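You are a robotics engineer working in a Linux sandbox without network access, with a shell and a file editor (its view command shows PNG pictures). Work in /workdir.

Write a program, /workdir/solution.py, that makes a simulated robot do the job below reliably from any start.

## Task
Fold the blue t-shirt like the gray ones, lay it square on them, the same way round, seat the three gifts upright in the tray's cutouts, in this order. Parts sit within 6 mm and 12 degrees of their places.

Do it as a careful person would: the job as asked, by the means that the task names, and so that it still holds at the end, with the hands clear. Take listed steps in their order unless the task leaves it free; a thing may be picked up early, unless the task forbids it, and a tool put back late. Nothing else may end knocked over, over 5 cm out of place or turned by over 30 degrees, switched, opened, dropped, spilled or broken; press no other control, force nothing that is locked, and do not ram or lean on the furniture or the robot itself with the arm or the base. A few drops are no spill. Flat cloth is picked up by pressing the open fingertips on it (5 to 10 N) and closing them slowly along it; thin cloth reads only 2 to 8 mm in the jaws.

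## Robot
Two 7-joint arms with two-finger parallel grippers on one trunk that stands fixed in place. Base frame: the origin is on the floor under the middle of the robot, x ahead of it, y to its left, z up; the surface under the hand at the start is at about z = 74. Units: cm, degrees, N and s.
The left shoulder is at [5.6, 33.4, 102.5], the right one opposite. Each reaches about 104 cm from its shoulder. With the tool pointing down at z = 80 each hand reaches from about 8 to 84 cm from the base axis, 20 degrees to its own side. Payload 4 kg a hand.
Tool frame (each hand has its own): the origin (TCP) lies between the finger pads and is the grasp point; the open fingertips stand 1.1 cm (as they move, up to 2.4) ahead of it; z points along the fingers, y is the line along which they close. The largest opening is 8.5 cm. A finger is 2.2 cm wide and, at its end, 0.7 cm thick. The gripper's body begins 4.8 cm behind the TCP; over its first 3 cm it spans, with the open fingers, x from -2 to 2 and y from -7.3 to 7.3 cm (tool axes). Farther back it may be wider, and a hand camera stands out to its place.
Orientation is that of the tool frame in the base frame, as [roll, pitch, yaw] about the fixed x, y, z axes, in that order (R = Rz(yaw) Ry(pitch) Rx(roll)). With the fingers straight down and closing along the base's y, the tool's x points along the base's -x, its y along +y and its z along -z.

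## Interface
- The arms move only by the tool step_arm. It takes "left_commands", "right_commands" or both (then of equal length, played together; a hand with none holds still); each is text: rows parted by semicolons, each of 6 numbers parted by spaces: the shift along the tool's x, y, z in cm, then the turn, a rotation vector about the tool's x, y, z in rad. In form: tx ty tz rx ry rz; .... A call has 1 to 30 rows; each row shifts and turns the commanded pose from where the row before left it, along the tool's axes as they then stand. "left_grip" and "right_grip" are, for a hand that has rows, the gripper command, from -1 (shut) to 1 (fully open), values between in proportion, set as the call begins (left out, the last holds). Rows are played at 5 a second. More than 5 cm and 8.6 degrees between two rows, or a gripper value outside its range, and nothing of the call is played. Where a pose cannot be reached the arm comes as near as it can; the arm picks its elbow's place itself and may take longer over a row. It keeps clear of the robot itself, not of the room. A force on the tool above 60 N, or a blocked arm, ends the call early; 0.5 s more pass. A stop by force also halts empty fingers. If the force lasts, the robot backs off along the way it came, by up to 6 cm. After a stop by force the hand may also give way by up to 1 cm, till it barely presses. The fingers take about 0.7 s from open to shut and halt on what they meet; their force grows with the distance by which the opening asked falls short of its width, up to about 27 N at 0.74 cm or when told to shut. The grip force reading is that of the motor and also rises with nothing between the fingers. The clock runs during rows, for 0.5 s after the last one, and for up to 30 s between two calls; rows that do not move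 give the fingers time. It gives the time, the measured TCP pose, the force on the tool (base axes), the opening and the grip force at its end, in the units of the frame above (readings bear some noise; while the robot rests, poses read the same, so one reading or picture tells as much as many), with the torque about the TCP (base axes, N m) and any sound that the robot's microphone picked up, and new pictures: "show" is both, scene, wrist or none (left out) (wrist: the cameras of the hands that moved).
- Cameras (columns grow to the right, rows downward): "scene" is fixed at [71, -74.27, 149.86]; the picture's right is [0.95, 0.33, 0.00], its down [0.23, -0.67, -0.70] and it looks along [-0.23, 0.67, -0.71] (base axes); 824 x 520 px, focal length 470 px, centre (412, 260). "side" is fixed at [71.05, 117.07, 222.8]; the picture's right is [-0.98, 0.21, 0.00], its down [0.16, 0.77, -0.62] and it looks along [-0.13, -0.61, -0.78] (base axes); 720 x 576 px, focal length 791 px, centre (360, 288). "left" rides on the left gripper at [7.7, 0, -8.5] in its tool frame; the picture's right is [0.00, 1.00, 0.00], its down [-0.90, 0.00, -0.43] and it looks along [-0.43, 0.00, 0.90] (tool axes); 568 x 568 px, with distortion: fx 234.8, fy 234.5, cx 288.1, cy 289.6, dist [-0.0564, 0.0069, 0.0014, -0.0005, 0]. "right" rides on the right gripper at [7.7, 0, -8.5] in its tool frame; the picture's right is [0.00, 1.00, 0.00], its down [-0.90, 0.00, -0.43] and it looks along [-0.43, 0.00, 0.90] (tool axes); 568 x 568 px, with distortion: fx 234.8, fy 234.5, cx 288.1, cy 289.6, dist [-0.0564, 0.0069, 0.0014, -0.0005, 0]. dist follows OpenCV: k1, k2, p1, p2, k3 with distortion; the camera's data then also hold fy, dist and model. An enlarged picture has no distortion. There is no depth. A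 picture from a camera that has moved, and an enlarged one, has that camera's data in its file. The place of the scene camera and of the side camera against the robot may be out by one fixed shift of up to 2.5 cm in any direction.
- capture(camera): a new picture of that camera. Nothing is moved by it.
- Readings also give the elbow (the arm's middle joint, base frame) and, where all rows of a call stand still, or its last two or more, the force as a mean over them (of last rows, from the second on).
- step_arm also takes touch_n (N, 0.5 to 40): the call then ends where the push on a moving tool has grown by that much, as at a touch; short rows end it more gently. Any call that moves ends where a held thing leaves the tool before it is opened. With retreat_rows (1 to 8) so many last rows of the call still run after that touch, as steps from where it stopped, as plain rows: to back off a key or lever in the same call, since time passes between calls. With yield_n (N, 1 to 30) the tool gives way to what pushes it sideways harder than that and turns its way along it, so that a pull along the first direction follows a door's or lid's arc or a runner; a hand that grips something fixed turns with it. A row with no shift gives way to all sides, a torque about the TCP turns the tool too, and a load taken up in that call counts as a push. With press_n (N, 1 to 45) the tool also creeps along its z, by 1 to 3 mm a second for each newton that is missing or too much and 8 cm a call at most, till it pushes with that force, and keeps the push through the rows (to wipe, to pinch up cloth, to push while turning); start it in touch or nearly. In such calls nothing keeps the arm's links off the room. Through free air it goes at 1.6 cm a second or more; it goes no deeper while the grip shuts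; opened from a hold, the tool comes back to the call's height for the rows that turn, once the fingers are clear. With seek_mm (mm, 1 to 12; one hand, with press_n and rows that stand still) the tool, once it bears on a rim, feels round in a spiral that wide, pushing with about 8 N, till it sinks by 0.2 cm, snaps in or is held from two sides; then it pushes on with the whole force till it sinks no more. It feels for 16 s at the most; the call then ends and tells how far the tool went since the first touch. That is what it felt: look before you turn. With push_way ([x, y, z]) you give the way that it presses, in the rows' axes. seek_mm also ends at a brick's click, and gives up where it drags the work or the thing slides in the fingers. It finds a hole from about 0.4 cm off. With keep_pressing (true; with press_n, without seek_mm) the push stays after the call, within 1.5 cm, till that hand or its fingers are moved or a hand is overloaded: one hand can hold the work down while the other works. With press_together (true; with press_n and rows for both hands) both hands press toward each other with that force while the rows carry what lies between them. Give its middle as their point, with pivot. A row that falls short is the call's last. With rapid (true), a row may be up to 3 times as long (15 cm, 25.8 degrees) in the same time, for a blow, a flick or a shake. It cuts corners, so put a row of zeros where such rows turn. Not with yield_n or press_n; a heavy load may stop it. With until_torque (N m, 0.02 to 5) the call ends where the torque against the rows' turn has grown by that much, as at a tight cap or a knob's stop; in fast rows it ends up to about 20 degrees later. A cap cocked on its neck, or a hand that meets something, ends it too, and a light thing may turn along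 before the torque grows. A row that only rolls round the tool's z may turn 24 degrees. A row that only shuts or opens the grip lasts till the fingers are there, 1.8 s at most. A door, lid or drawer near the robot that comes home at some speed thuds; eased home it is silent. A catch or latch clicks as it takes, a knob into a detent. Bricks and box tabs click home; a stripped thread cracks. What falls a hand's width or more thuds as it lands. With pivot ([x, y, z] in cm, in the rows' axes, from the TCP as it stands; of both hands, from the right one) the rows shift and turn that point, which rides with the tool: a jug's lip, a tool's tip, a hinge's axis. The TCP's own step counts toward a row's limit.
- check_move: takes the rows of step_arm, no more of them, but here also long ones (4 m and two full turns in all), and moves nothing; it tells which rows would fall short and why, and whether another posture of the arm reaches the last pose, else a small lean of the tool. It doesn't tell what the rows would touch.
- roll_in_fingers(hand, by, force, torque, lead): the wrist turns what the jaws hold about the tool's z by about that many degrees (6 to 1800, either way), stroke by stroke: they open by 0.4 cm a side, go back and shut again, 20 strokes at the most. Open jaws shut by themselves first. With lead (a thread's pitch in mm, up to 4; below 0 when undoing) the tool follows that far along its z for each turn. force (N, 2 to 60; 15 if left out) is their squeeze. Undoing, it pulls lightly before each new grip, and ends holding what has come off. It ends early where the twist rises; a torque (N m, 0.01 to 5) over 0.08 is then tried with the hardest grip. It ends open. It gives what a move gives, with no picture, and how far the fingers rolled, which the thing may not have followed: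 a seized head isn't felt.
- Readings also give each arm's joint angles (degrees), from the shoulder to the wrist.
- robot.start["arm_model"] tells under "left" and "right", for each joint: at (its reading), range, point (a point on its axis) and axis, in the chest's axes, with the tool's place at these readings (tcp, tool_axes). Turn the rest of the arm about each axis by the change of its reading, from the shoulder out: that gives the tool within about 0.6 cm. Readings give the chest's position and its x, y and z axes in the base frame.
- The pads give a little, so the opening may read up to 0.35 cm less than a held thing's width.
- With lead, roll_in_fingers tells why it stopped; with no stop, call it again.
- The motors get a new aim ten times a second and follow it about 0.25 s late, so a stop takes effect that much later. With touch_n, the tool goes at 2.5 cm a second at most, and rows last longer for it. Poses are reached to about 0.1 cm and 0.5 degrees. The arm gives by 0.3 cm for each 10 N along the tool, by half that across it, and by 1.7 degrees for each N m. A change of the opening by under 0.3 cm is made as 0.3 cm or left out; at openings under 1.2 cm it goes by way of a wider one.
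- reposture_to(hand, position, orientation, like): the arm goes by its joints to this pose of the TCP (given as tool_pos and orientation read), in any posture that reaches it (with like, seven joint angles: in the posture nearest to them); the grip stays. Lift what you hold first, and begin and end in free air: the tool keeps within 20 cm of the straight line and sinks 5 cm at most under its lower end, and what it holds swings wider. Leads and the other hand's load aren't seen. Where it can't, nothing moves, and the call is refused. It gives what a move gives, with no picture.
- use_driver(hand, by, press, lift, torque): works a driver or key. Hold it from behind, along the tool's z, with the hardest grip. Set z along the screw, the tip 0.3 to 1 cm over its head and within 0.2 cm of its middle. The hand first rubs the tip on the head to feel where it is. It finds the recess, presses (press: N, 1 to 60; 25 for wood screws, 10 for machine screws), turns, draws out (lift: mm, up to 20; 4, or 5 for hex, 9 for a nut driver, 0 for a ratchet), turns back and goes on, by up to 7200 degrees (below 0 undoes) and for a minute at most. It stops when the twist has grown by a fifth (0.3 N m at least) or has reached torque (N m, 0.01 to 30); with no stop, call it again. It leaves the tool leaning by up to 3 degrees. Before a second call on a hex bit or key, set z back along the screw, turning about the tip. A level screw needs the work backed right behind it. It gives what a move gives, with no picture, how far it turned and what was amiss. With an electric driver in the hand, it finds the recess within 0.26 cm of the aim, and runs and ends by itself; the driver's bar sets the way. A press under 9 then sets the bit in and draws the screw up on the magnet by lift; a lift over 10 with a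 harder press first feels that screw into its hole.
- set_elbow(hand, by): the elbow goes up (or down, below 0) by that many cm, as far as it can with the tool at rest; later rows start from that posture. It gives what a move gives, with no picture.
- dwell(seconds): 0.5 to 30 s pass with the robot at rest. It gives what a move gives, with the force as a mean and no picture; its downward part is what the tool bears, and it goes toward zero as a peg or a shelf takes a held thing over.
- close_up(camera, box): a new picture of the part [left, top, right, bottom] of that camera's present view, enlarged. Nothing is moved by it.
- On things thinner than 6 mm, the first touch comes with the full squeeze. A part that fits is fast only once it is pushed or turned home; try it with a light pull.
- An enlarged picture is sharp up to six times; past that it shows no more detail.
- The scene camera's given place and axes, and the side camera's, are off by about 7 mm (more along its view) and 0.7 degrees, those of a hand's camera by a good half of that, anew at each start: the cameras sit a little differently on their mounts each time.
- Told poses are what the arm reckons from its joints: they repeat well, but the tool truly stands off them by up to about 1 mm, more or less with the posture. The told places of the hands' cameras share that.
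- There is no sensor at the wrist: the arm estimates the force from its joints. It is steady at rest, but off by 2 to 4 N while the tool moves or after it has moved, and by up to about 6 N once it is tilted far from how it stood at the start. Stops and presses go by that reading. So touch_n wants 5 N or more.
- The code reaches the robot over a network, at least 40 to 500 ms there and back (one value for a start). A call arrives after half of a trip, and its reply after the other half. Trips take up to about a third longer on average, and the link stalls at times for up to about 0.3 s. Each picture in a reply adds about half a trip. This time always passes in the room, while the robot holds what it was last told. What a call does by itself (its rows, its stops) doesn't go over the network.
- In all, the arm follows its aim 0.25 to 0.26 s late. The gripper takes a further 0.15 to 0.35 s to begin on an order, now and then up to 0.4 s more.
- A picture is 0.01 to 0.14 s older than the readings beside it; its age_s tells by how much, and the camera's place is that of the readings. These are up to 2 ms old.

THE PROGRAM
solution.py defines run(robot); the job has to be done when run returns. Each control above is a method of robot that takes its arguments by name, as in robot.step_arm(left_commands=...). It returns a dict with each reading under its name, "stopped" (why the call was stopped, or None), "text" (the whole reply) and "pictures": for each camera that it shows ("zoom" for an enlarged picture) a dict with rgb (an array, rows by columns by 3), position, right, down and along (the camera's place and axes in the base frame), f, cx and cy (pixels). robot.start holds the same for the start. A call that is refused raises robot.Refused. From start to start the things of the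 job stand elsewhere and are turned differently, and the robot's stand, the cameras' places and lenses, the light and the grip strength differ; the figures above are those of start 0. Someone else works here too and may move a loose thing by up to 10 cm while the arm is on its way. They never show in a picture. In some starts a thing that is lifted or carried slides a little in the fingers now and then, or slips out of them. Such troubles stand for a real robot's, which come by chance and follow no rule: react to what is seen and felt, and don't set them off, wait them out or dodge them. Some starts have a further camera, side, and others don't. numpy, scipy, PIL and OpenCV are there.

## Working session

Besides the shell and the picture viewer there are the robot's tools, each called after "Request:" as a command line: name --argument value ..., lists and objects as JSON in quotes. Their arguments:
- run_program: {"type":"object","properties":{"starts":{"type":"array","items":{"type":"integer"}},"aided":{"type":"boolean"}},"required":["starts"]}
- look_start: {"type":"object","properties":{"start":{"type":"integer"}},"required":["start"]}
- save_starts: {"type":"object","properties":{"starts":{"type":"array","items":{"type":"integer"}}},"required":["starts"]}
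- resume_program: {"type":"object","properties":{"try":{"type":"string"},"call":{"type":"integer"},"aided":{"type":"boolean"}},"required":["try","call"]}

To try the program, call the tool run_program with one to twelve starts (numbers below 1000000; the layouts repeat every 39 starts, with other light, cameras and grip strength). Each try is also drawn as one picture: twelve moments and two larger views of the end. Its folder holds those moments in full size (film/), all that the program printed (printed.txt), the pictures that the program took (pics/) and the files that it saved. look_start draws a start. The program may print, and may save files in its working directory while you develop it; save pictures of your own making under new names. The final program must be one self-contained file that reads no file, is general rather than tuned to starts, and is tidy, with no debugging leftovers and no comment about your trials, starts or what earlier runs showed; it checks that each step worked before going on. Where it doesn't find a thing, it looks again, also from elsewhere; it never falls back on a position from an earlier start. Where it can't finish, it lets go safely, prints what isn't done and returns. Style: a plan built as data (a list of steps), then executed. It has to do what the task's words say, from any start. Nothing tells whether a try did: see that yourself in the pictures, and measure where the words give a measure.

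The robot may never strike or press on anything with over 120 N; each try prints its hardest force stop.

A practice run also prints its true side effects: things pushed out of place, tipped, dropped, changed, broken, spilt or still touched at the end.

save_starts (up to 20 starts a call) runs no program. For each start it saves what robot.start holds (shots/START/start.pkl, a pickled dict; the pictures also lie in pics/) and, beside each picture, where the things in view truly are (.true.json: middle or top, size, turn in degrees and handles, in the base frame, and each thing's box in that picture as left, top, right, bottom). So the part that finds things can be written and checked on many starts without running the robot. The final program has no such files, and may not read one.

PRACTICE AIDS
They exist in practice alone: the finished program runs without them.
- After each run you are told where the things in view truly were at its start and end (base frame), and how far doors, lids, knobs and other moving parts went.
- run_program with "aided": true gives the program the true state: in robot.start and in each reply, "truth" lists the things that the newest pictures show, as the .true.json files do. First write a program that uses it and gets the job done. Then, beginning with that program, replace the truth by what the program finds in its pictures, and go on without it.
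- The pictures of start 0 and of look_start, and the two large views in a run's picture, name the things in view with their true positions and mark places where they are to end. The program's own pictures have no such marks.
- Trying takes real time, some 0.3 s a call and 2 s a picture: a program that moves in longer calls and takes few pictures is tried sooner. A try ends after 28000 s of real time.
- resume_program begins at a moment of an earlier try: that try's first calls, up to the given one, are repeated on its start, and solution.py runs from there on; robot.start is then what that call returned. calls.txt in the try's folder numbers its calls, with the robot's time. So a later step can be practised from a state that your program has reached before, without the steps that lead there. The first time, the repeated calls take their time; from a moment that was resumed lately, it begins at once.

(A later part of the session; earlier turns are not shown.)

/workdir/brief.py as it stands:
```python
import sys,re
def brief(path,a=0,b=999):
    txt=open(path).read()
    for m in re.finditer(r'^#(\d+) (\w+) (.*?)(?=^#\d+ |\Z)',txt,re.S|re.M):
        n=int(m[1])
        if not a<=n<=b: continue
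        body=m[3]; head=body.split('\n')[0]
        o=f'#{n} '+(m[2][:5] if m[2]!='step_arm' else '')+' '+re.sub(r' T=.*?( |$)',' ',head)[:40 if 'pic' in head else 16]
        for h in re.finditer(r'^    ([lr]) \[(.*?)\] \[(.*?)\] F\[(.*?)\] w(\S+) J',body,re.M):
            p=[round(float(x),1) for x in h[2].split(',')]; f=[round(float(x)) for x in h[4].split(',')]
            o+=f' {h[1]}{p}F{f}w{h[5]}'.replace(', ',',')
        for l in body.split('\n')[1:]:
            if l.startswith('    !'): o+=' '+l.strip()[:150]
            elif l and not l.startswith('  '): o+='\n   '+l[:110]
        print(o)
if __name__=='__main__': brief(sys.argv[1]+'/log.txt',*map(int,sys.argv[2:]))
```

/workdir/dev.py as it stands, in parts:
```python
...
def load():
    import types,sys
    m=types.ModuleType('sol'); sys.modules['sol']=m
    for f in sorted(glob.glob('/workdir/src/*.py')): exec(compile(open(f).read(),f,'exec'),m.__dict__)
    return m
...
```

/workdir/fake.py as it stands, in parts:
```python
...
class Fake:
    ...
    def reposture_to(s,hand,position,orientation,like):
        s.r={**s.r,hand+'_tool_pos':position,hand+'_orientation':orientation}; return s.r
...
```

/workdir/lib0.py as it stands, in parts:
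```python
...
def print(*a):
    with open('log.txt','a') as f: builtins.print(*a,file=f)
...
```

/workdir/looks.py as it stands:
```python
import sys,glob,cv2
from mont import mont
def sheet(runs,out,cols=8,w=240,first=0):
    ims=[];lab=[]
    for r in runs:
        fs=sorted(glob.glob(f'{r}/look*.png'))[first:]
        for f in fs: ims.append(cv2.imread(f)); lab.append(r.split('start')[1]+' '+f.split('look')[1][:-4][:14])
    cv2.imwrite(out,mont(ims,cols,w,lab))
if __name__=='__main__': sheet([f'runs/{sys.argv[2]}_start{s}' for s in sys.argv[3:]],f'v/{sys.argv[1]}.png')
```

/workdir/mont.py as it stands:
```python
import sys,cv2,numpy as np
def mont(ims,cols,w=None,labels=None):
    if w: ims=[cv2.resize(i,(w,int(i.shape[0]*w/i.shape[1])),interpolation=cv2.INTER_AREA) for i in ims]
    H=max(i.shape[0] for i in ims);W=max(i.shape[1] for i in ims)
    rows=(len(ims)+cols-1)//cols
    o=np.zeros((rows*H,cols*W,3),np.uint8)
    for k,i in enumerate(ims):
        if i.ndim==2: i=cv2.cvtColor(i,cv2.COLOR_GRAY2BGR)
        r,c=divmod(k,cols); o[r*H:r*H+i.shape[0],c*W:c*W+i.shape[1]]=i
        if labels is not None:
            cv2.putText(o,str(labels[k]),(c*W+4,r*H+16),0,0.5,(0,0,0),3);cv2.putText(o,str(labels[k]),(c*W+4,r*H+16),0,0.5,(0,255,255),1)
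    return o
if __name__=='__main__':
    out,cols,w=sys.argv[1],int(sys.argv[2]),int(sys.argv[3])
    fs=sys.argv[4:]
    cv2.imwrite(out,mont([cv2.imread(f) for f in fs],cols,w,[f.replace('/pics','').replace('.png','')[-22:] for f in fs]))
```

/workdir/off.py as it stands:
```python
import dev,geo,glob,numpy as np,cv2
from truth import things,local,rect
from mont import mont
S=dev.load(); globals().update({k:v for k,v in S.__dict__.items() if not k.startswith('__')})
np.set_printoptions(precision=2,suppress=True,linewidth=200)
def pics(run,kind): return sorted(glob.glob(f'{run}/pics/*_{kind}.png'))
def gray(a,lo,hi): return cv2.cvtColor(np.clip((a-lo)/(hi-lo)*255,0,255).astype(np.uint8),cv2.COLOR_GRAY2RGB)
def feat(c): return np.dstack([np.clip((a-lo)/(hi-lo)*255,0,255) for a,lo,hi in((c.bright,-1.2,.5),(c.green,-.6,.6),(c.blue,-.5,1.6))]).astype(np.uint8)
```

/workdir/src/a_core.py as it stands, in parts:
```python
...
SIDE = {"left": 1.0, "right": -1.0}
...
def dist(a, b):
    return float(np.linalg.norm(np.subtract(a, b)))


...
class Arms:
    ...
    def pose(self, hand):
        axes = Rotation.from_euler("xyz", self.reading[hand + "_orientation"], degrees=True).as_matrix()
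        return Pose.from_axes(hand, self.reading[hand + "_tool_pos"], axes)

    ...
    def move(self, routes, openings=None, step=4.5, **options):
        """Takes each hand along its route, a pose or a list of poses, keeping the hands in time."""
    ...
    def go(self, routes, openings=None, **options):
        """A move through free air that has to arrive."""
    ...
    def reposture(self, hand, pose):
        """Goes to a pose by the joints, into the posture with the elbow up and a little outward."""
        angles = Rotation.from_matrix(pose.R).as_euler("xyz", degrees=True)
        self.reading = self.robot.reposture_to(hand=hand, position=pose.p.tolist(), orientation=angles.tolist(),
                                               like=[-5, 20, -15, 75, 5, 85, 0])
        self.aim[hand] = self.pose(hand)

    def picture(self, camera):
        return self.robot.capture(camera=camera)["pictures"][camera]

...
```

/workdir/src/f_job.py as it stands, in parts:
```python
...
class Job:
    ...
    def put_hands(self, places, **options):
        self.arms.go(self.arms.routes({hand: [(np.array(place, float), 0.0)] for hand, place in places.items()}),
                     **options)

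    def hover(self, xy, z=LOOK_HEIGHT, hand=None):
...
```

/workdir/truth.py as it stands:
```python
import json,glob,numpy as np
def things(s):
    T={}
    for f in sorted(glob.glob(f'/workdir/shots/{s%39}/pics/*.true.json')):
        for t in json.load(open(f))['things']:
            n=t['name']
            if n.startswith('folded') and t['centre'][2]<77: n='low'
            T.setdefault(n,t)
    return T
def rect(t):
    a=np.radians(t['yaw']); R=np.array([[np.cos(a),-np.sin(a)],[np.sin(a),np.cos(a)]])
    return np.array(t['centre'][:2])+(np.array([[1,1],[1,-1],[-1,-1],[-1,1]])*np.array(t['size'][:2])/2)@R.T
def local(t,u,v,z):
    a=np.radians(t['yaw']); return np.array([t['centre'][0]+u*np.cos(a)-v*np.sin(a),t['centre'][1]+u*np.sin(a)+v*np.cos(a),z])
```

View /workdir/v/a.png

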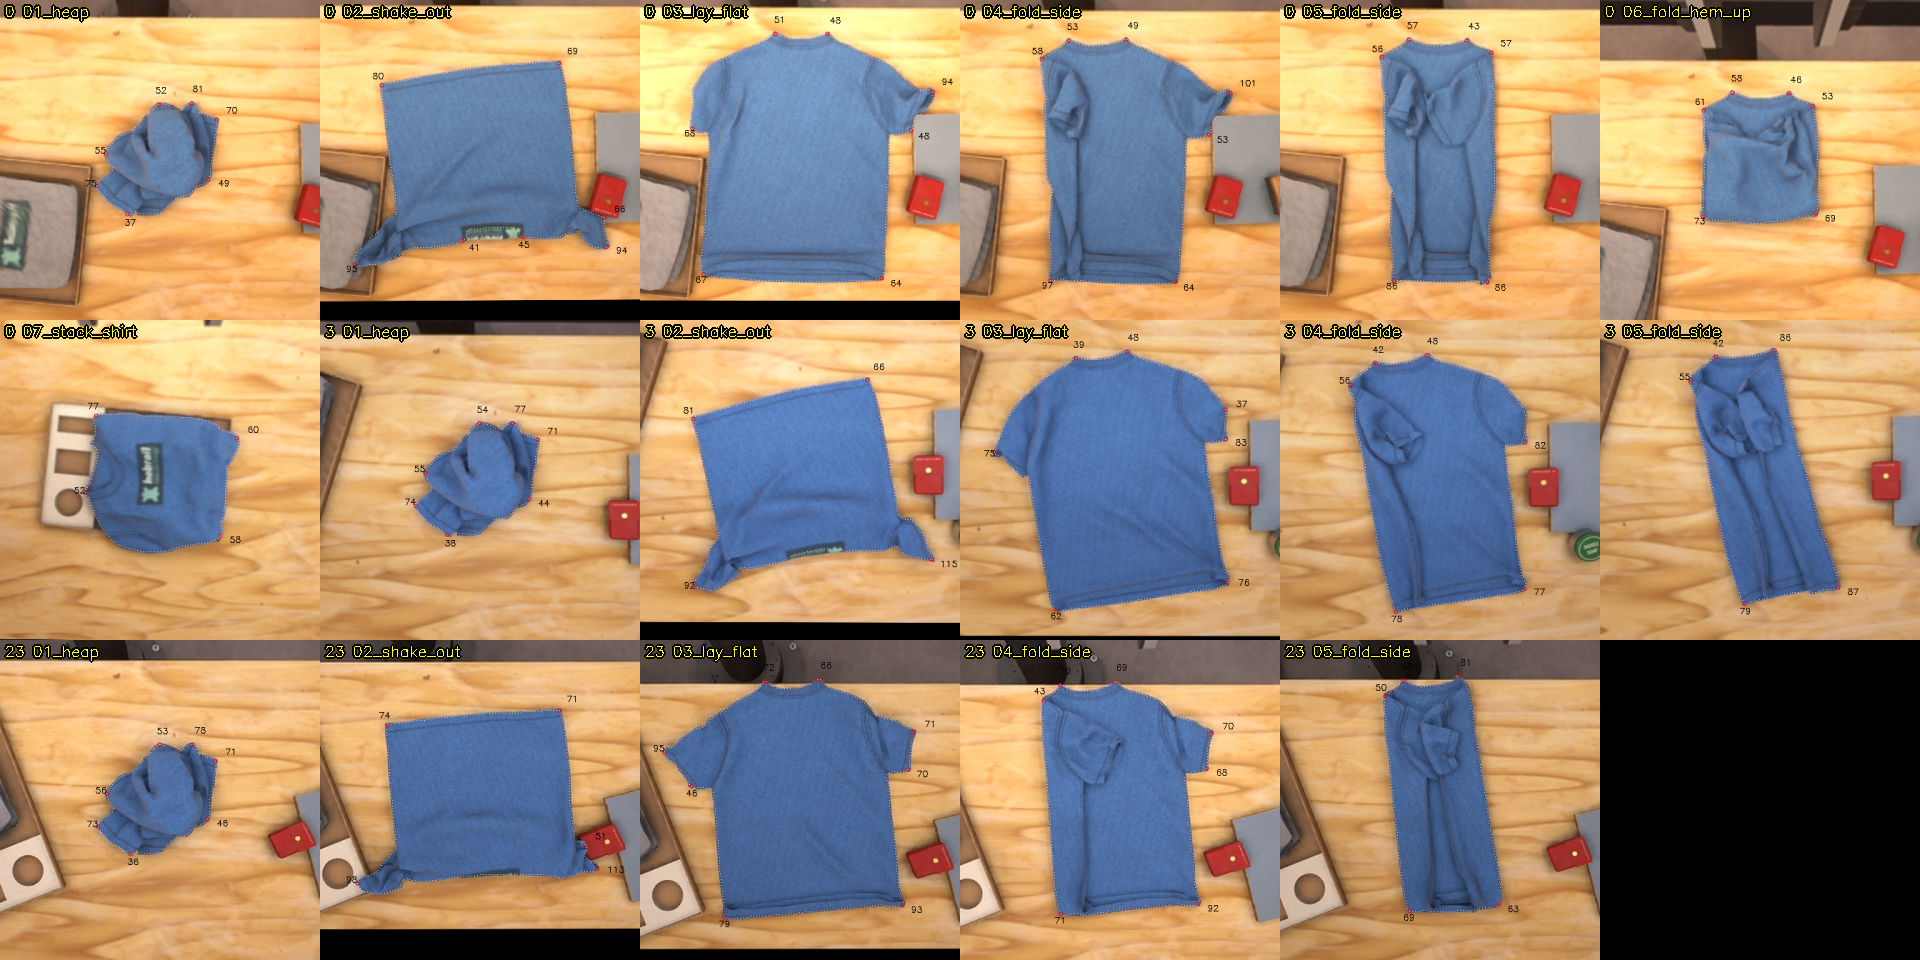

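```bash
cd /workdir; for s in 3 23; do python3 brief.py runs/010_start$s | sed -n '/LOOK 3/,$p' | grep -v -e 'close' -e EXC -e File -e '^    ' | cut -c1-200; done; python3 mont.py v/a.png 4 448 runs/010_start3/look0[45]*.png runs/010_start23/look0[45]*.png
```

```text
   LOOK 3 lay_flat area 1367 print 0 whole True [52.8 14.2]
   FIT [31.4 10.7] 9.2 miss 1.67 u -0.5 43.1 v [(-15.0, 15.3), (-20.2, 20.3), (-15.7, 15.6), (-15.5, 15.6), (-15.
   >> fold_side
#32  5s sim 4.6  l[73.7,3.6,78.7]F[0,-1,0]w3.05/0.0 r[47.5,-7.2,78.7]F[0,0,0]w3.0/0.0
#33  8s sim 2.2  l[73.8,3.6,76.7]F[0,0,2]w3.05/0.3 r[47.4,-7.2,76.7]F[0,0,4]w3.05/0.1
#34  15s sim 2.9  l[73.7,3.6,76.8]F[0,0,2]w0.36/28.1 r[47.4,-7.2,76.7]F[0,1,4]w0.25/27.3
#35  22s sim 3.2  l[72.4,12.0,78.0]F[-1,-1,1]w0.36/27.7 r[44.4,10.7,77.8]F[-1,0,0]w0.25/28.3
#36  16s sim 2.1  l[72.4,12.0,78.0]F[-1,0,1]w3.05/0.1 r[44.3,10.8,77.8]F[-1,0,0]w3.05/0.0
#37  7s sim 1.1  l[72.4,11.9,83.0]F[0,0,-1]w3.05/0.1 r[44.4,10.8,82.8]F[-1,0,0]w3.05/0.1
#38  6s sim 3.8  l[46.8,14.4,115.9]F[-1,1,0]w3.05/0.0 r[41.9,-24.3,108.2]F[-1,0,0]w3.05/0.1
   LOOK 4 fold_side area 1066 print 0 whole True [52.4 17.6]
   FIT [31.7 10.6] 9.1 miss 1.29 u -0.4 43.2 v [(-9.1, 15.5), (-9.3, 20.2), (-9.0, 15.6), (-8.9, 15.5), (-8.6, 15
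   >> fold_side
#40  8s sim 5.0  l[69.9,31.7,78.5]F[-1,1,0]w3.05/0.0 r[40.6,29.3,78.2]F[-1,0,1]w3.05/0.0
#41  12s sim 1.5  l[70.0,31.7,76.7]F[-1,1,3]w3.08/0.5 r[40.7,29.4,76.9]F[-2,-1,6]w3.08/0.5
#42  23s sim 2.7  l[70.0,31.7,76.7]F[-1,0,3]w0.25/27.6 r[40.8,29.5,77.0]F[1,0,6]w0.45/27.5
#43  26s sim 3.5  l[71.3,23.4,78.2]F[-2,-1,0]w0.25/28.0 r[43.3,12.4,77.8]F[0,1,2]w0.45/27.7
#44  16s sim 2.1  l[71.3,23.3,78.2]F[-1,-1,0]w3.05/0.0 r[43.3,12.3,77.7]F[-1,0,0]w3.05/0.1
#45  8s sim 1.1  l[71.3,23.4,83.1]F[-2,0,0]w3.05/0.1 r[43.3,12.4,82.7]F[-2,-1,0]w3.05/0.1
#46  6s sim 3.5  l[46.4,17.9,116.1]F[-1,0,1]w3.05/0.0 r[42.0,-20.9,108.2]F[-2,1,-1]w3.05/0.0
   LOOK 5 fold_side area 711 print 0 whole True [53.5 13.5]
   FIT [31.7  9.8] 11.2 miss 2.57 u -0.5 43.5 v [(-8.9, 6.7), (-9.3, 6.7), (-9.1, 7.1), (-8.9, 7.9), (-8.7, 8.8)]
   sol.Trouble: the left fold is off by 2.6 cm
#48 captu 1s {'camera': 'scene'} pic 066_scene.png
   wall 6786.537848472595
   LOOK 3 lay_flat area 1277 print 0 whole True [53.4 20.6]
   FIT [32.5 19.2] 5.0 miss 1.76 u -0.2 41.0 v [(-14.5, 12.7), (-22.7, 20.3), (-15.4, 15.2), (-15.5, 15.4), (-15.
   >> fold_side
#31  7s sim 5.1  l[72.2,8.6,78.4]F[0,-1,0]w2.99/0.1 r[45.0,-1.9,78.7]F[1,1,1]w3.04/0.0
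#32  11s sim 1.9  l[72.2,8.6,76.7]F[0,-1,6]w3.04/0.0 r[44.9,-2.0,76.7]F[0,2,2]w3.04/0.4
#33  75s sim 6.5  l[72.4,8.7,76.8]F[0,0,3]w0.43/32.8 r[44.9,-2.0,76.8]F[0,3,2]w0.35/11.9
#34  44s sim 4.1  l[71.5,17.1,77.9]F[0,-1,1]w0.41/32.5 r[42.4,20.6,77.8]F[1,1,1]w0.35/11.0
#35  20s sim 2.3  l[71.5,17.1,77.8]F[0,-1,0]w2.99/0.0 r[42.5,20.6,78.0]F[1,1,0]w3.04/0.2
#36  8s sim 1.5  l[71.5,17.1,82.9]F[-1,-1,0]w2.99/0.0 r[42.4,20.6,83.0]F[-2,1,-1]w3.04/0.0
#37  3s sim 3.7  l[47.2,20.7,116.0]F[2,0,0]w2.99/0.1 r[42.1,-20.2,108.3]F[0,2,-1]w3.04/0.0
   LOOK 4 fold_side area 970 print 0 whole True [53.5 24.4]
   FIT [32.8 19.1] 5.0 miss 1.89 u 0.1 40.7 v [(-8.8, 12.6), (-8.9, 20.3), (-9.0, 15.1), (-9.1, 15.3), (-9.1, 15.
   >> fold_side
#39  6s sim 5.6  l[70.2,37.2,78.5]F[0,-1,-1]w2.99/0.1 r[41.9,37.5,78.6]F[0,3,0]w3.04/0.1
#40  11s sim 1.8  l[70.2,37.2,76.8]F[-2,0,5]w3.04/0.6 r[41.9,37.6,76.9]F[0,2,2]w3.04/0.1
#41  32s sim 3.5  l[70.3,37.1,76.8]F[0,-1,5]w0.32/32.9 r[42.0,37.6,76.9]F[1,2,3]w0.35/33.2
#42  29s sim 3.6  l[71.0,28.3,78.0]F[-2,-2,2]w0.29/33.0 r[43.5,19.8,77.9]F[1,2,1]w0.32/32.5
#43  18s sim 2.3  l[70.9,28.4,78.0]F[0,-2,0]w2.99/0.1 r[43.5,19.8,77.9]F[0,1,0]w3.04/0.0
#44  9s sim 1.4  l[70.9,28.4,82.9]F[0,-2,-1]w2.99/0.1 r[43.5,19.8,82.8]F[-1,2,-1]w3.04/0.1
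#45  10s sim 5.1  l[47.4,24.5,116.0]F[-1,-1,0]w2.99/0.1 r[42.1,-20.1,108.1]F[0,3,1]w3.04/0.0
   LOOK 5 fold_side area 647 print 0 whole True [54.4 20.5]
   FIT [33.3 19.3] 5.7 miss 2.94 u -0.4 41.0 v [(-9.1, 6.2), (-9.1, 6.5), (-9.0, 6.9), (-9.0, 7.4), (-8.9, 8.0)]
   sol.Trouble: the left fold is off by 2.9 cm
#47 captu 2s {'camera': 'scene'} pic 066_scene.png
   wall 6977.0532438755035
```

View /workdir/v/a.png

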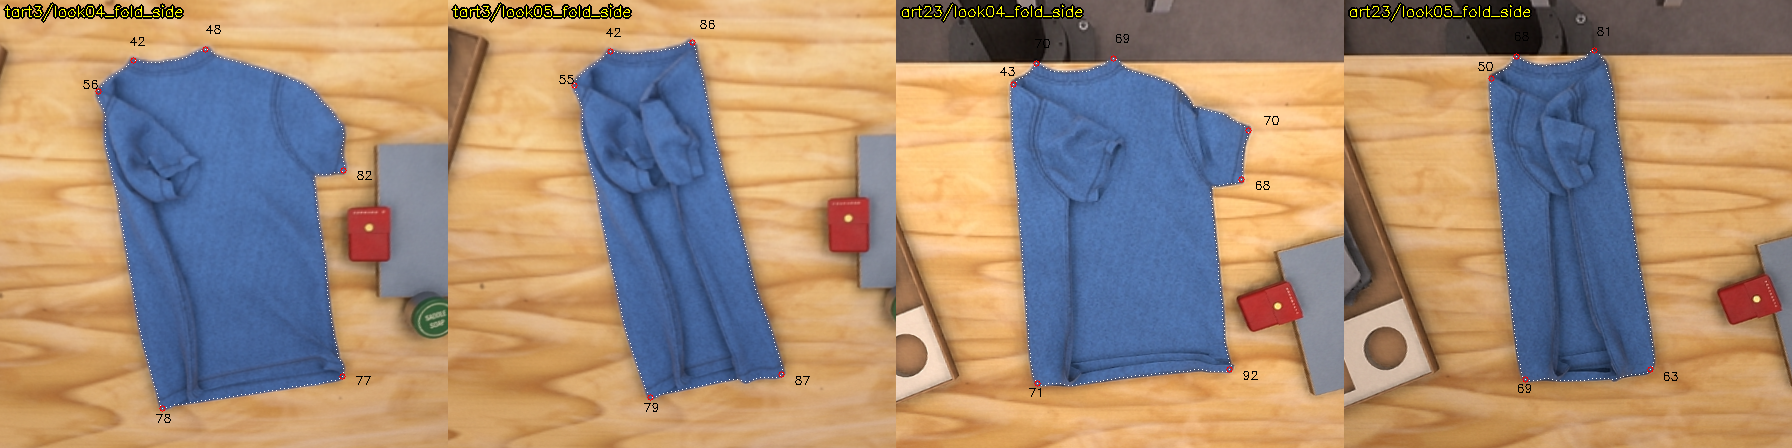

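```bash
cd /workdir; python3 brief.py runs/010_start0 | sed -n '/LOOK 5/,$p' | grep -v -e 'close' -e EXC -e File -e '^    ' | cut -c1-200; ls runs/010_start0/film runs/010_start0/pics | tail -32; python3 mont.py v/a.png 4 448 runs/010_start0/look0[67]*.png runs/010_start1/look{09,10}*.png
```

```text
   LOOK 5 fold_side area 770 print 0 whole True [54.7 10.4]
   FIT [33.7  9.9] 1.7 miss 1.19 u -0.2 42.8 v [(-9.8, 9.6), (-9.5, 9.5), (-9.7, 9.5), (-8.7, 9.1), (-9.0, 8.0)]
   >> fold_hem_up
#48  5s sim 4.9  l[75.0,19.1,78.8]F[-1,1,-2]w3.52/0.0 r[74.3,2.5,78.9]F[-2,1,0]w3.47/0.1
#49  8s sim 1.5  l[74.9,19.1,76.8]F[0,2,1]w3.52/0.1 r[74.3,2.6,76.9]F[0,0,0]w3.52/0.3
#50  13s sim 2.1  l[74.9,19.1,76.9]F[0,2,1]w0.24/27.0 r[74.3,2.6,77.0]F[-1,1,0]w0.24/26.6
#51  34s sim 4.5  l[38.3,17.9,79.0]F[0,3,0]w0.24/26.5 r[39.5,1.8,78.8]F[0,1,0]w0.24/26.8
#52  14s sim 1.9  l[38.3,17.9,79.0]F[0,2,-1]w3.55/0.0 r[39.5,1.8,78.8]F[0,0,0]w3.52/0.1
#53  6s sim 1.1  l[38.3,17.9,84.0]F[-2,2,-1]w3.55/0.0 r[39.5,1.8,83.9]F[-1,0,-1]w3.52/0.0
#54  4s sim 3.7  l[48.8,10.8,115.9]F[-1,1,0]w3.55/0.1 r[41.8,-27.8,108.2]F[0,2,-1]w3.52/0.2
   LOOK 6 fold_hem_up area 426 print 0 whole True [45.7  9.9]
   FIT [33.9 10.1] -1.1 miss 0.98 u 0.1 22.9 v [(-9.8, 9.7), (-9.7, 10.1), (-9.8, 10.2)]
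#56  2s sim 2.6  l[42.0,20.2,108.0]F[-2,1,-2]w3.55/0.0 r[57.8,-25.4,110.1]F[-1,2,0]w3.52/0.0
#57 captu 2s {'camera': 'right'} pic 079_right.png
   pile Frame(origin=array([ 64.74528172, -20.10755281]), angle=-96)
   >> stack_shirt
#59  8s sim 5.5  l[55.6,17.8,79.0]F[0,2,0]w4.03/0.0 r[55.4,2.4,79.0]F[-2,2,0]w4.03/0.0
#60  12s sim 1.5  l[55.7,17.8,77.3]F[1,2,5]w4.08/0.6 r[55.4,2.4,77.2]F[-2,-1,6]w4.03/0.4
#61  27s sim 2.2  l[55.7,17.7,77.3]F[0,2,4]w0.19/26.9 r[55.5,2.5,77.4]F[-1,2,6]w0.56/27.4
#62  26s sim 3.9  l[42.6,18.0,105.6]F[-1,0,-1]w0.19/26.7 r[42.4,2.7,105.5]F[-1,2,-1]w0.48/26.6
#63  33s sim 5.3  l[69.3,-31.6,104.1]F[0,3,-3]w0.19/26.2 r[55.9,-32.7,105.8]F[1,1,-2]w0.45/26.9
#64  35s sim 3.9  l[72.0,-8.9,81.6]F[0,2,1]w0.19/26.9 r[58.5,-10.4,82.6]F[0,-1,2]w0.45/26.7
#65  18s sim 2.1  l[72.0,-8.9,81.6]F[2,2,0]w4.48/0.0 r[58.5,-10.4,82.5]F[0,2,-1]w4.51/0.1
#66  7s sim 1.2  l[72.0,-9.0,86.6]F[0,2,-2]w4.48/0.1 r[58.4,-10.3,87.6]F[0,0,-1]w4.56/0.1
#67  4s sim 3.7  l[41.9,20.4,108.0]F[-1,2,-1]w4.48/0.1 r[57.9,-20.4,116.2]F[-2,1,0]w4.51/0.1
   LOOK 7 stack_shirt area 530 print 15 whole True [ 65.7 -20.4]
   FIT [ 63.  -32.1] 84.1 miss 4.79 u -0.8 24.8 v [(-13.2, 9.6), (-14.2, 9.8), (-12.1, 9.6)]
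   ON PILE u -12.733646937838351 12.922275286425537 v -10.472590643284834 13.757901798616896
#69 captu 1s {'camera': 'scene'} pic 094_scene.png
   wall 7124.956160783768
000_left.json
000_left.png
000_right.json
000_right.png
000_scene.json
000_scene.png
000_side.json
000_side.png
006_left.json
006_left.png
007_right.json
007_right.png
009_zoom.json
009_zoom.png
028_zoom.json
028_zoom.png
044_zoom.json
044_zoom.png
055_zoom.json
055_zoom.png
066_zoom.json
066_zoom.png
076_zoom.json
076_zoom.png
079_right.json
079_right.png
080_zoom.json
080_zoom.png
093_zoom.json
093_zoom.png
094_scene.json
094_scene.png
```

View /workdir/v/a.png

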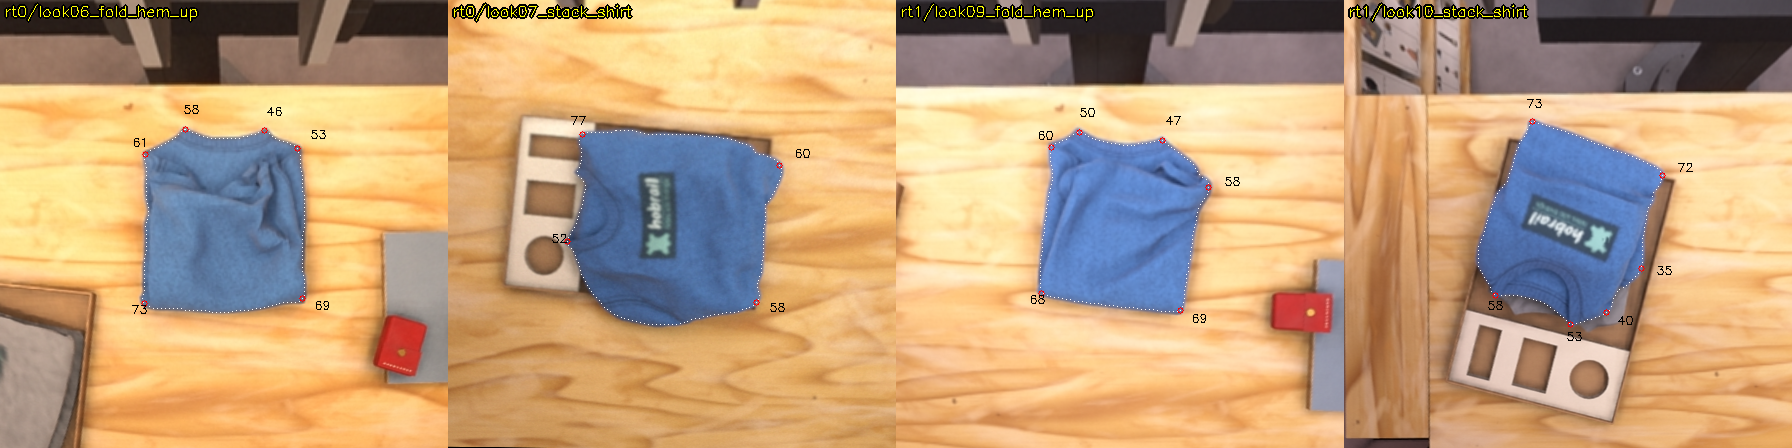

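```bash
cd /workdir; cat > t1.py <<'E'
from off import *
import json
T=things(10); print({k:(v['centre'],v.get('yaw'),v.get('size')) for k,v in T.items()}); 
print([k for k in T['blue t-shirt']] if 'blue t-shirt' in T else '')
for s in range(39):
    T=things(s); b=[v for k,v in T.items() if 'blue' in k][0]; tr=[v for k,v in T.items() if 'tray' in k][0]
    c=np.array(b['centre'][:2])
    if c[1]<tr['centre'][1]: print(s,'heap',c,b.get('yaw'),b.get('size'),'dL %.0f'%dist(c,SHOULDER['left'][:2]),'tray',tr['centre'][:2],tr['yaw'])
E
python3 t1.py; python3 -c "
from looks import *
sheet(['runs/010_start10','runs/010_start11'],'v/a.png',cols=8,w=240)"
```

```text
{'blue t-shirt': ([58.1, -53.6, 77.2], None, None), 'gift tray': ([46.5, -24.8, 74.9], -79.0, [24.0, 35.0, 1.8]), 'soap tin': ([41.2, 48.1, 76.0], 129.0, [5.2, 5.2, 2.6]), 'coin purse': ([59.2, 35.7, 75.9], -44.0, [4.6, 6.6, 2.2]), 'suede brush': ([65.5, 49.0, 75.5], 177.0, [3.0, 7.0, 2.7]), 'folded gray t-shirt': ([41.2, -25.9, 77.5], -79.0, [18.9, 22.9, 2.1]), 'low': ([41.9, -25.2, 75.4], -79.0, [18.9, 22.9, 2.1]), 'gift board': ([52.9, 46.6, 74.6], -84.0, [19.0, 19.0, 1.2])}
['name', 'centre', 'corners', 'top_z', 'own_corners', 'lies_open', 'neck']
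7 heap [ 63.1 -58.4] None None dL 108 tray [54.6, -31.4] -92.0
9 heap [ 57.6 -53.4] None None dL 101 tray [48.3, -24.3] -99.0
10 heap [ 58.1 -53.6] None None dL 101 tray [46.5, -24.8] -79.0
11 heap [ 57.5 -63.2] None None dL 109 tray [45.6, -34.3] -90.0
15 heap [ 69.2 -43.5] None None dL 99 tray [61.7, -15.7] -97.0
16 heap [ 57.3 -63.5] None None dL 109 tray [49.4, -33.7] -78.0
21 heap [ 62.9 -58.2] None None dL 107 tray [51.2, -32.1] -92.0
25 heap [ 59.1 -63.7] None None dL 110 tray [48.5, -31.2] -86.0
27 heap [ 57.4 -48.4] None None dL 96 tray [51.6, -17.8] -80.0
32 heap [ 52.3 -53.5] None None dL 98 tray [47.0, -25.5] -98.0
34 heap [ 63.3 -53.4] None None dL 104 tray [61.2, -21.5] -102.0
35 heap [ 54.3 -53.9] None None dL 99 tray [47.8, -24.3] -92.0
```

View /workdir/v/a.png

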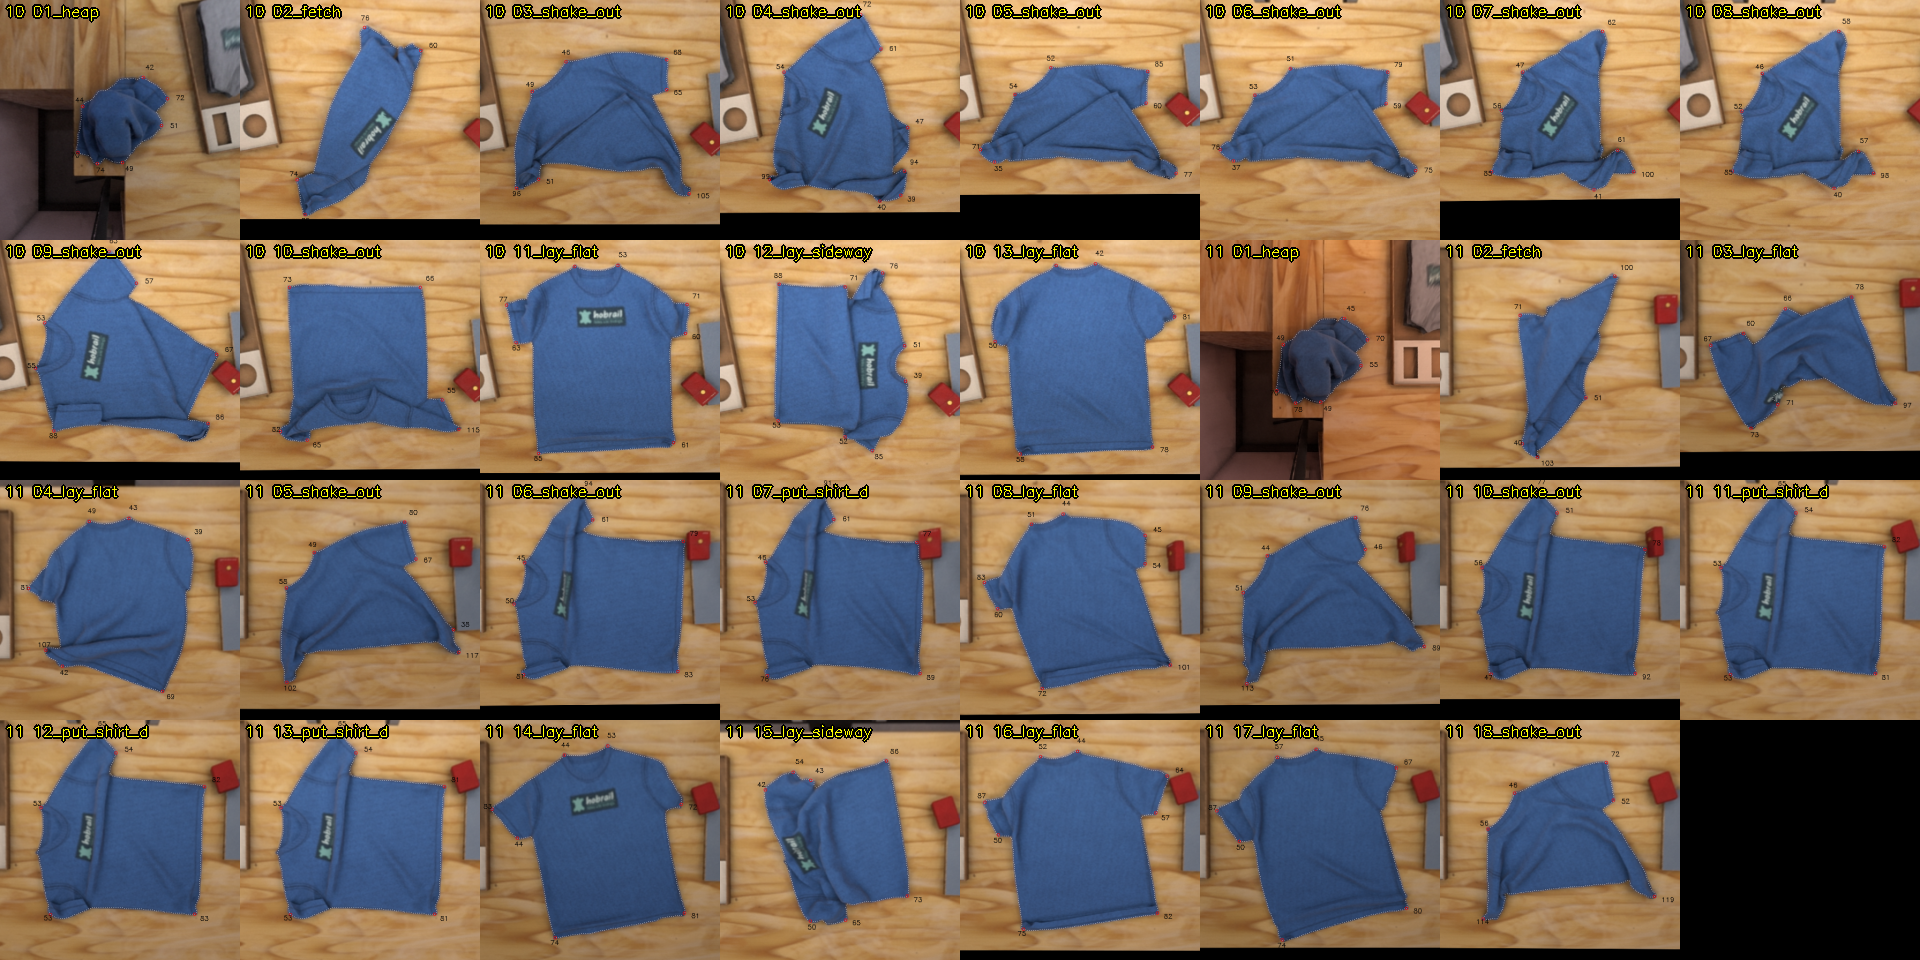

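```bash
cd /workdir; cat kin.py | head -60; python3 - <<'E'
import re,pickle
st=pickle.load(open('shots/0/start.pkl','rb'))
print([j['range'] for j in st['arm_model']['left']['joints']] if 'joints' in st['arm_model']['left'] else st['arm_model']['left'])
t=open('runs/010_start10/log.txt').read()
last={}
for l in t.split('\n'):
    m=re.match(r'    ([lr]) (\[.*?\]) .* J(\[.*\])',l)
    if m: last[m[1]]=(m[2],m[3])
    if l.startswith('LOOK') or 'joint' in l[:200] and l.startswith('    !'): print(l[:150] if '!' in l else l[:22],last)
E
```

```text
import pickle,re,glob,numpy as np
from scipy.spatial.transform import Rotation as Rot
M=pickle.load(open('/workdir/shots/24/start.pkl','rb'))
AM=M['arm_model']; chest=np.array(M['chest position'])
def fk(h,J):
    m=AM[h]; js=[dict(at=a,point=p,axis=x) for a,p,x in zip(m['at'],m['point'],m['axis'])]
    R=np.eye(3); t=np.zeros(3); pts=[]
    for j,q in zip(js,J):
        p=R@np.array(j['point'])+t; a=R@np.array(j['axis']); pts.append(p+chest)
        Q=Rot.from_rotvec(a/np.linalg.norm(a)*np.radians(q-j['at'])).as_matrix(); R=Q@R; t=Q@(t-p)+p
    pts.append(R@np.array(m['tcp'])+t+chest); return np.array(pts)
def states(path):
    cur={}
    for m in re.finditer(r'^#(\d+) (\w+) (.*?)(?=^#\d+ |\Z)',open(path).read(),re.S|re.M):
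        hs=re.findall(r'^    ([lr]) \[(.*?)\] \[(.*?)\] F.*? J\[(.*?)\]',m[3],re.M)
        for h in hs: cur['left' if h[0]=='l' else 'right']=[np.array(eval(x)) for x in h[1:]]
        if hs and len(cur)==2: yield int(m[1]),dict(cur),'meet' in m[3]
{'at': [-45.86, 39.3, -91.67, 89.0, 39.31, 91.77, 135.12], 'range': [[-175.0, 175.0], [-126.0, 126.0], [-175.0, 175.0], [2.0, 145.0], [-175.0, 175.0], [-117.0, 117.0], [-175.0, 175.0]], 'point': [[6.0, 33.0, -12.84], [5.61, 33.37, 0.0], [14.44, 43.38, 16.28], [23.36, 52.6, 32.96], [37.78, 37.58, 34.03], [45.28, 30.11, 34.37], [45.29, 30.09, 17.63]], 'axis': [[0.0, 0.0, -1.0], [-0.7177, 0.6964, 0.0], [0.4411, 0.4546, 0.7738], [0.5596, 0.5348, -0.6331], [0.7092, -0.7043, 0.032], [0.7046, 0.7096, 0.0002], [0.0009, -0.0006, -1.0]], 'slides': [False, False, False, False, False, False, False], 'tcp': [45.3, 30.08, 3.42], 'tool_axes': [[-1.0, -0.0014, -0.0009], [-0.0014, 1.0, -0.0006], [0.0009, -0.0006, -1.0]]}
LOOK 1 heap area 300 p {'r': ('[51.22, -54.23, 115.94]', '[-24, 27, 2, 50, -1, 103, 26]'), 'l': ('[41.93, 19.97, 108.09]', '[10, 10, -12, 89, 2, 81, -22]')}
LOOK 2 fetch area 592  {'r': ('[42.19, -25.98, 107.87]', '[-14, 10, -30, 91, 5, 80, -17]'), 'l': ('[43.56, 12.01, 116.1]', '[20, 17, -13, 66, 4, 98, -32]')}
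LOOK 3 shake_out area  {'r': ('[42.08, -25.95, 107.91]', '[-17, 10, -34, 91, 6, 80, -17]'), 'l': ('[43.55, 11.98, 116.12]', '[56, 18, 41, 67, -12, 98, -18]')}
LOOK 4 shake_out area  {'r': ('[41.92, -26.35, 108.14]', '[-1, 8, -14, 92, 3, 80, -14]'), 'l': ('[43.64, 12.25, 115.74]', '[15, 18, -21, 66, 7, 98, -35]')}
LOOK 5 shake_out area  {'r': ('[41.98, -26.26, 108.06]', '[7, 8, -5, 92, 1, 81, -12]'), 'l': ('[43.89, 12.26, 115.77]', '[18, 18, -17, 65, 6, 98, -34]')}
LOOK 6 shake_out area  {'r': ('[41.98, -26.26, 108.05]', '[7, 8, -5, 92, 1, 81, -12]'), 'l': ('[56.42, 12.35, 115.73]', '[17, 34, -14, 40, 9, 104, -27]')}
LOOK 7 shake_out area  {'r': ('[41.83, -26.36, 107.94]', '[12, 7, 1, 92, 0, 80, -11]'), 'l': ('[43.79, 12.23, 115.84]', '[16, 18, -20, 66, 6, 98, -35]')}
LOOK 8 shake_out area  {'r': ('[41.82, -31.59, 107.97]', '[6, 6, 4, 93, 0, 80, -3]'), 'l': ('[55.34, 7.16, 115.9]', '[21, 37, -19, 35, 12, 106, -34]')}
LOOK 9 shake_out area  {'r': ('[41.92, -26.3, 108.02]', '[15, 8, 5, 92, 0, 81, -10]'), 'l': ('[43.44, 12.1, 115.77]', '[17, 17, -19, 66, 6, 97, -34]')}
LOOK 10 shake_out area {'r': ('[41.79, -26.2, 108.18]', '[9, 7, -2, 92, 1, 80, -12]'), 'l': ('[43.59, 12.25, 115.88]', '[50, 17, 32, 67, -9, 98, -21]')}
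LOOK 11 lay_flat area  {'r': ('[41.78, -26.27, 108.27]', '[9, 7, -2, 92, 0, 81, -12]'), 'l': ('[43.47, 12.21, 115.8]', '[56, 18, 41, 68, -11, 98, -18]')}
LOOK 12 lay_sideways a {'r': ('[41.82, -26.17, 108.25]', '[10, 8, -2, 92, 1, 81, -12]'), 'l': ('[43.6, 12.23, 115.79]', '[64, 21, 56, 68, -17, 100, -13]')}
LOOK 13 lay_flat area  {'r': ('[41.92, -26.09, 108.32]', '[6, 8, -6, 91, 1, 81, -12]'), 'l': ('[43.6, 12.17, 116.02]', '[169, -24, 118, 68, 21, 100, -46]')}
    ! left hand out of reach, approached as far as the arm can: row 5 (row 5: joint 1 at its end (1 is at the shoulder); short by 3.0 cm and 1.0 degre {'r': ('[43.24, -18.59, 97.18]', '[14, 17, -9, 101, 3, 62, -24]'), 'l': ('[54.06, 7.24, 103.87]', '[175, -54, 95, 64, 55, 101, -57]')}
    ! left hand out of reach, approached as far as the arm can: row 1 (row 1: joint 1 at its end (1 is at the shoulder); short by 3.1 cm and 2.0 degre {'r': ('[43.43, -17.18, 94.82]', '[16, 20, -9, 102, 4, 59, -26]'), 'l': ('[54.75, 7.05, 103.15]', '[176, -55, 94, 63, 56, 101, -58]')}
```

```bash
cd /workdir; python3 - <<'E'
import re
def sub(path,old,new,count=1):
    t=open(path).read(); assert old in t,(path,old); open(path,'w').write(t.replace(old,new,count))
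# posture
sub('src/a_core.py','''        self.reading = self.robot.reposture_to(hand=hand, position=pose.p.tolist(), orientation=angles.tolist(),
                                               like=[-5, 20, -15, 75, 5, 85, 0])
        self.aim[hand] = self.pose(hand)
''','''        side = SIDE[hand]
        self.reading = self.robot.reposture_to(hand=hand, position=pose.p.tolist(), orientation=angles.tolist(),
                                               like=[-12 * side, 22, -25 * side, 75, 8 * side, 88, 0])
        self.aim[hand] = self.pose(hand)

    def twisted(self, hand):
        """Whether the shoulder has wound itself out of that posture."""
        _, lift, twist = self.reading[hand + "_joint angles"][:3]
        return lift < 0 or not -75 < twist * SIDE[hand] < 35
''')
sub('src/f_job.py','''        self.arms.go(self.arms.routes({hand: [(np.array(place, float), 0.0)] for hand, place in places.items()}),
                     **options)
''','''        """Takes the empty hands to places high above the table, and unwinds the arms there if need be."""
        arms = self.arms
        routes = arms.routes({hand: [(np.array(place, float), 0.0)] for hand, place in places.items()})
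        stopped = arms.move(routes, **options)
        for hand in places:
            if stopped or arms.twisted(hand):
                arms.reposture(hand, routes[hand][-1])
''')
sub('src/a_core.py','''        self.reading = self.robot.reposture_to(hand=hand, position=pose.p.tolist(), orientation=angles.tolist(),
                                               like=[-12 * side, 22, -25 * side, 75, 8 * side, 88, 0])
''','''        try:
            self.reading = self.robot.reposture_to(hand=hand, position=pose.p.tolist(), orientation=angles.tolist(),
                                                   like=[-12 * side, 22, -25 * side, 75, 8 * side, 88, 0])
        except self.robot.Refused:
            self.go({hand: pose})
''')
E
grep -h -A3 "reposture_to" runs/010_start*/log.txt | grep -E '^    [lr] ' | cut -c1-140; cat fake.py | head -70
```

```text
    l [47.99, 29.97, 115.94] [-179.8, 0.1, -0.2] F[0.9, 0.9, -2.3] w8.51/0.1 J[0, 15, -6, 68, 2, 97, -6]
    r [48.01, -29.99, 116.0] [179.9, -0.1, -0.1] F[-0.4, 1.6, -0.5] w8.51/0.1 J[2, 15, -2, 68, 1, 97, -5]
    l [47.96, 30.05, 116.08] [179.7, 0.0, 0.3] F[-1.5, 1.0, -2.3] w8.51/0.0 J[-1, 15, -6, 68, 1, 97, -6]
    r [48.03, -30.03, 115.97] [180.0, 0.2, 0.3] F[-1.7, 1.6, 1.6] w8.52/0.0 J[0, 15, -5, 68, 1, 97, -5]
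    l [47.98, 29.94, 115.96] [179.9, -0.1, 0.1] F[-1.8, 0.3, -1.8] w8.52/0.1 J[2, 15, -3, 68, 1, 97, -5]
    l [48.0, 30.08, 116.03] [179.9, 0.0, 0.1] F[-1.5, -0.1, -2.4] w8.52/0.1 J[2, 15, -3, 68, 1, 97, -5]
    r [48.03, -30.01, 116.04] [-180.0, 0.2, 0.3] F[1.8, 1.2, -0.2] w8.53/0.1 J[0, 15, -5, 68, 1, 97, -5]
    l [48.02, 30.0, 115.98] [-179.8, -0.1, -0.1] F[-0.7, 0.2, -1.4] w8.53/0.1 J[0, 15, -6, 68, 2, 97, -6]
    l [47.96, 30.0, 116.0] [179.8, 0.2, -0.1] F[-1.0, 0.6, -1.7] w8.53/0.0 J[-1, 15, -6, 68, 1, 97, -5]
    r [47.98, -30.02, 116.03] [179.9, 0.2, 0.0] F[-1.0, -1.9, -1.0] w8.53/0.1 J[1, 15, -4, 68, 1, 97, -5]
    l [48.0, 30.01, 116.04] [-179.8, -0.1, -0.2] F[0.8, -1.6, -1.3] w8.53/0.1 J[2, 15, -3, 68, 1, 97, -4]
    l [48.03, 30.0, 115.92] [179.5, 0.2, 0.3] F[-0.6, -1.4, -0.1] w8.53/0.1 J[2, 15, -3, 68, 0, 97, -5]
    l [47.97, 30.05, 115.94] [-179.8, -0.1, -0.1] F[-0.8, 1.0, -0.5] w8.53/0.1 J[2, 15, -3, 68, 1, 97, -5]
    r [48.0, -30.04, 115.99] [-180.0, 0.1, 0.1] F[-0.1, 3.0, 0.1] w8.53/0.1 J[3, 15, -2, 68, 0, 97, -4]
    l [48.06, 29.97, 116.07] [179.8, 0.2, 0.0] F[-1.2, 0.3, -0.8] w8.53/0.0 J[2, 15, -3, 68, 1, 97, -4]
    l [48.0, 29.94, 116.03] [-179.8, -0.1, 0.0] F[-0.7, 0.0, -0.8] w8.51/0.0 J[2, 15, -2, 68, 1, 97, -5]
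    r [47.97, -30.02, 116.05] [180.0, 0.2, 0.3] F[-0.5, 0.3, 1.0] w8.51/0.1 J[3, 15, -2, 68, 0, 97, -4]
    l [47.95, 30.08, 116.03] [-179.8, -0.1, 0.0] F[-0.3, 0.4, -0.2] w8.51/0.1 J[2, 15, -2, 68, 1, 97, -4]
"""kinematic stand-in to catch code errors offline"""
import pickle,numpy as np,geo,glob
from scipy.spatial.transform import Rotation as Rot
class Fake:
    class Refused(Exception): pass
    def __init__(s,start,zooms=(),wide=None):
        s.start=pickle.load(open(f'/workdir/shots/{start}/start.pkl','rb')); s.r=dict(s.start); s.r['text']=''; s.r['stopped']=None; s.zooms=list(zooms); s.wide=wide; s.rows=0
    def step_arm(s,**k):
        r=dict(s.r)
        for h in('left','right'):
            if h+'_commands' in k:
                p=np.array(r[h+'_tool_pos'],float); R=Rot.from_euler('xyz',r[h+'_orientation'],degrees=True).as_matrix()
                rows=k[h+'_commands'].split(';')
                for row in rows:
                    x=np.array(row.split(),float); assert np.linalg.norm(x[:3])<=5 and np.degrees(np.linalg.norm(x[3:]))<=8.6,row
                    p=p+R@x[:3]; R=R@Rot.from_rotvec(x[3:]).as_matrix()
                r[h+'_tool_pos']=p.round(2).tolist(); r[h+'_orientation']=Rot.from_matrix(R).as_euler('xyz',degrees=True).round(1).tolist()
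                if h+'_grip' in k: r[h+'_gripper_width']=max(.3,(k[h+'_grip']+1)*4.25)
        s.rows+=len(rows); s.r=r; return r
    def reposture_to(s,hand,position,orientation,like):
        s.r={**s.r,hand+'_tool_pos':position,hand+'_orientation':orientation}; return s.r
    def capture(s,camera): return {'pictures':{camera:geo.load(s.wide[camera])}}
    def close_up(s,camera,box): return {'pictures':{'zoom':geo.load(s.zooms.pop(0))}}
```

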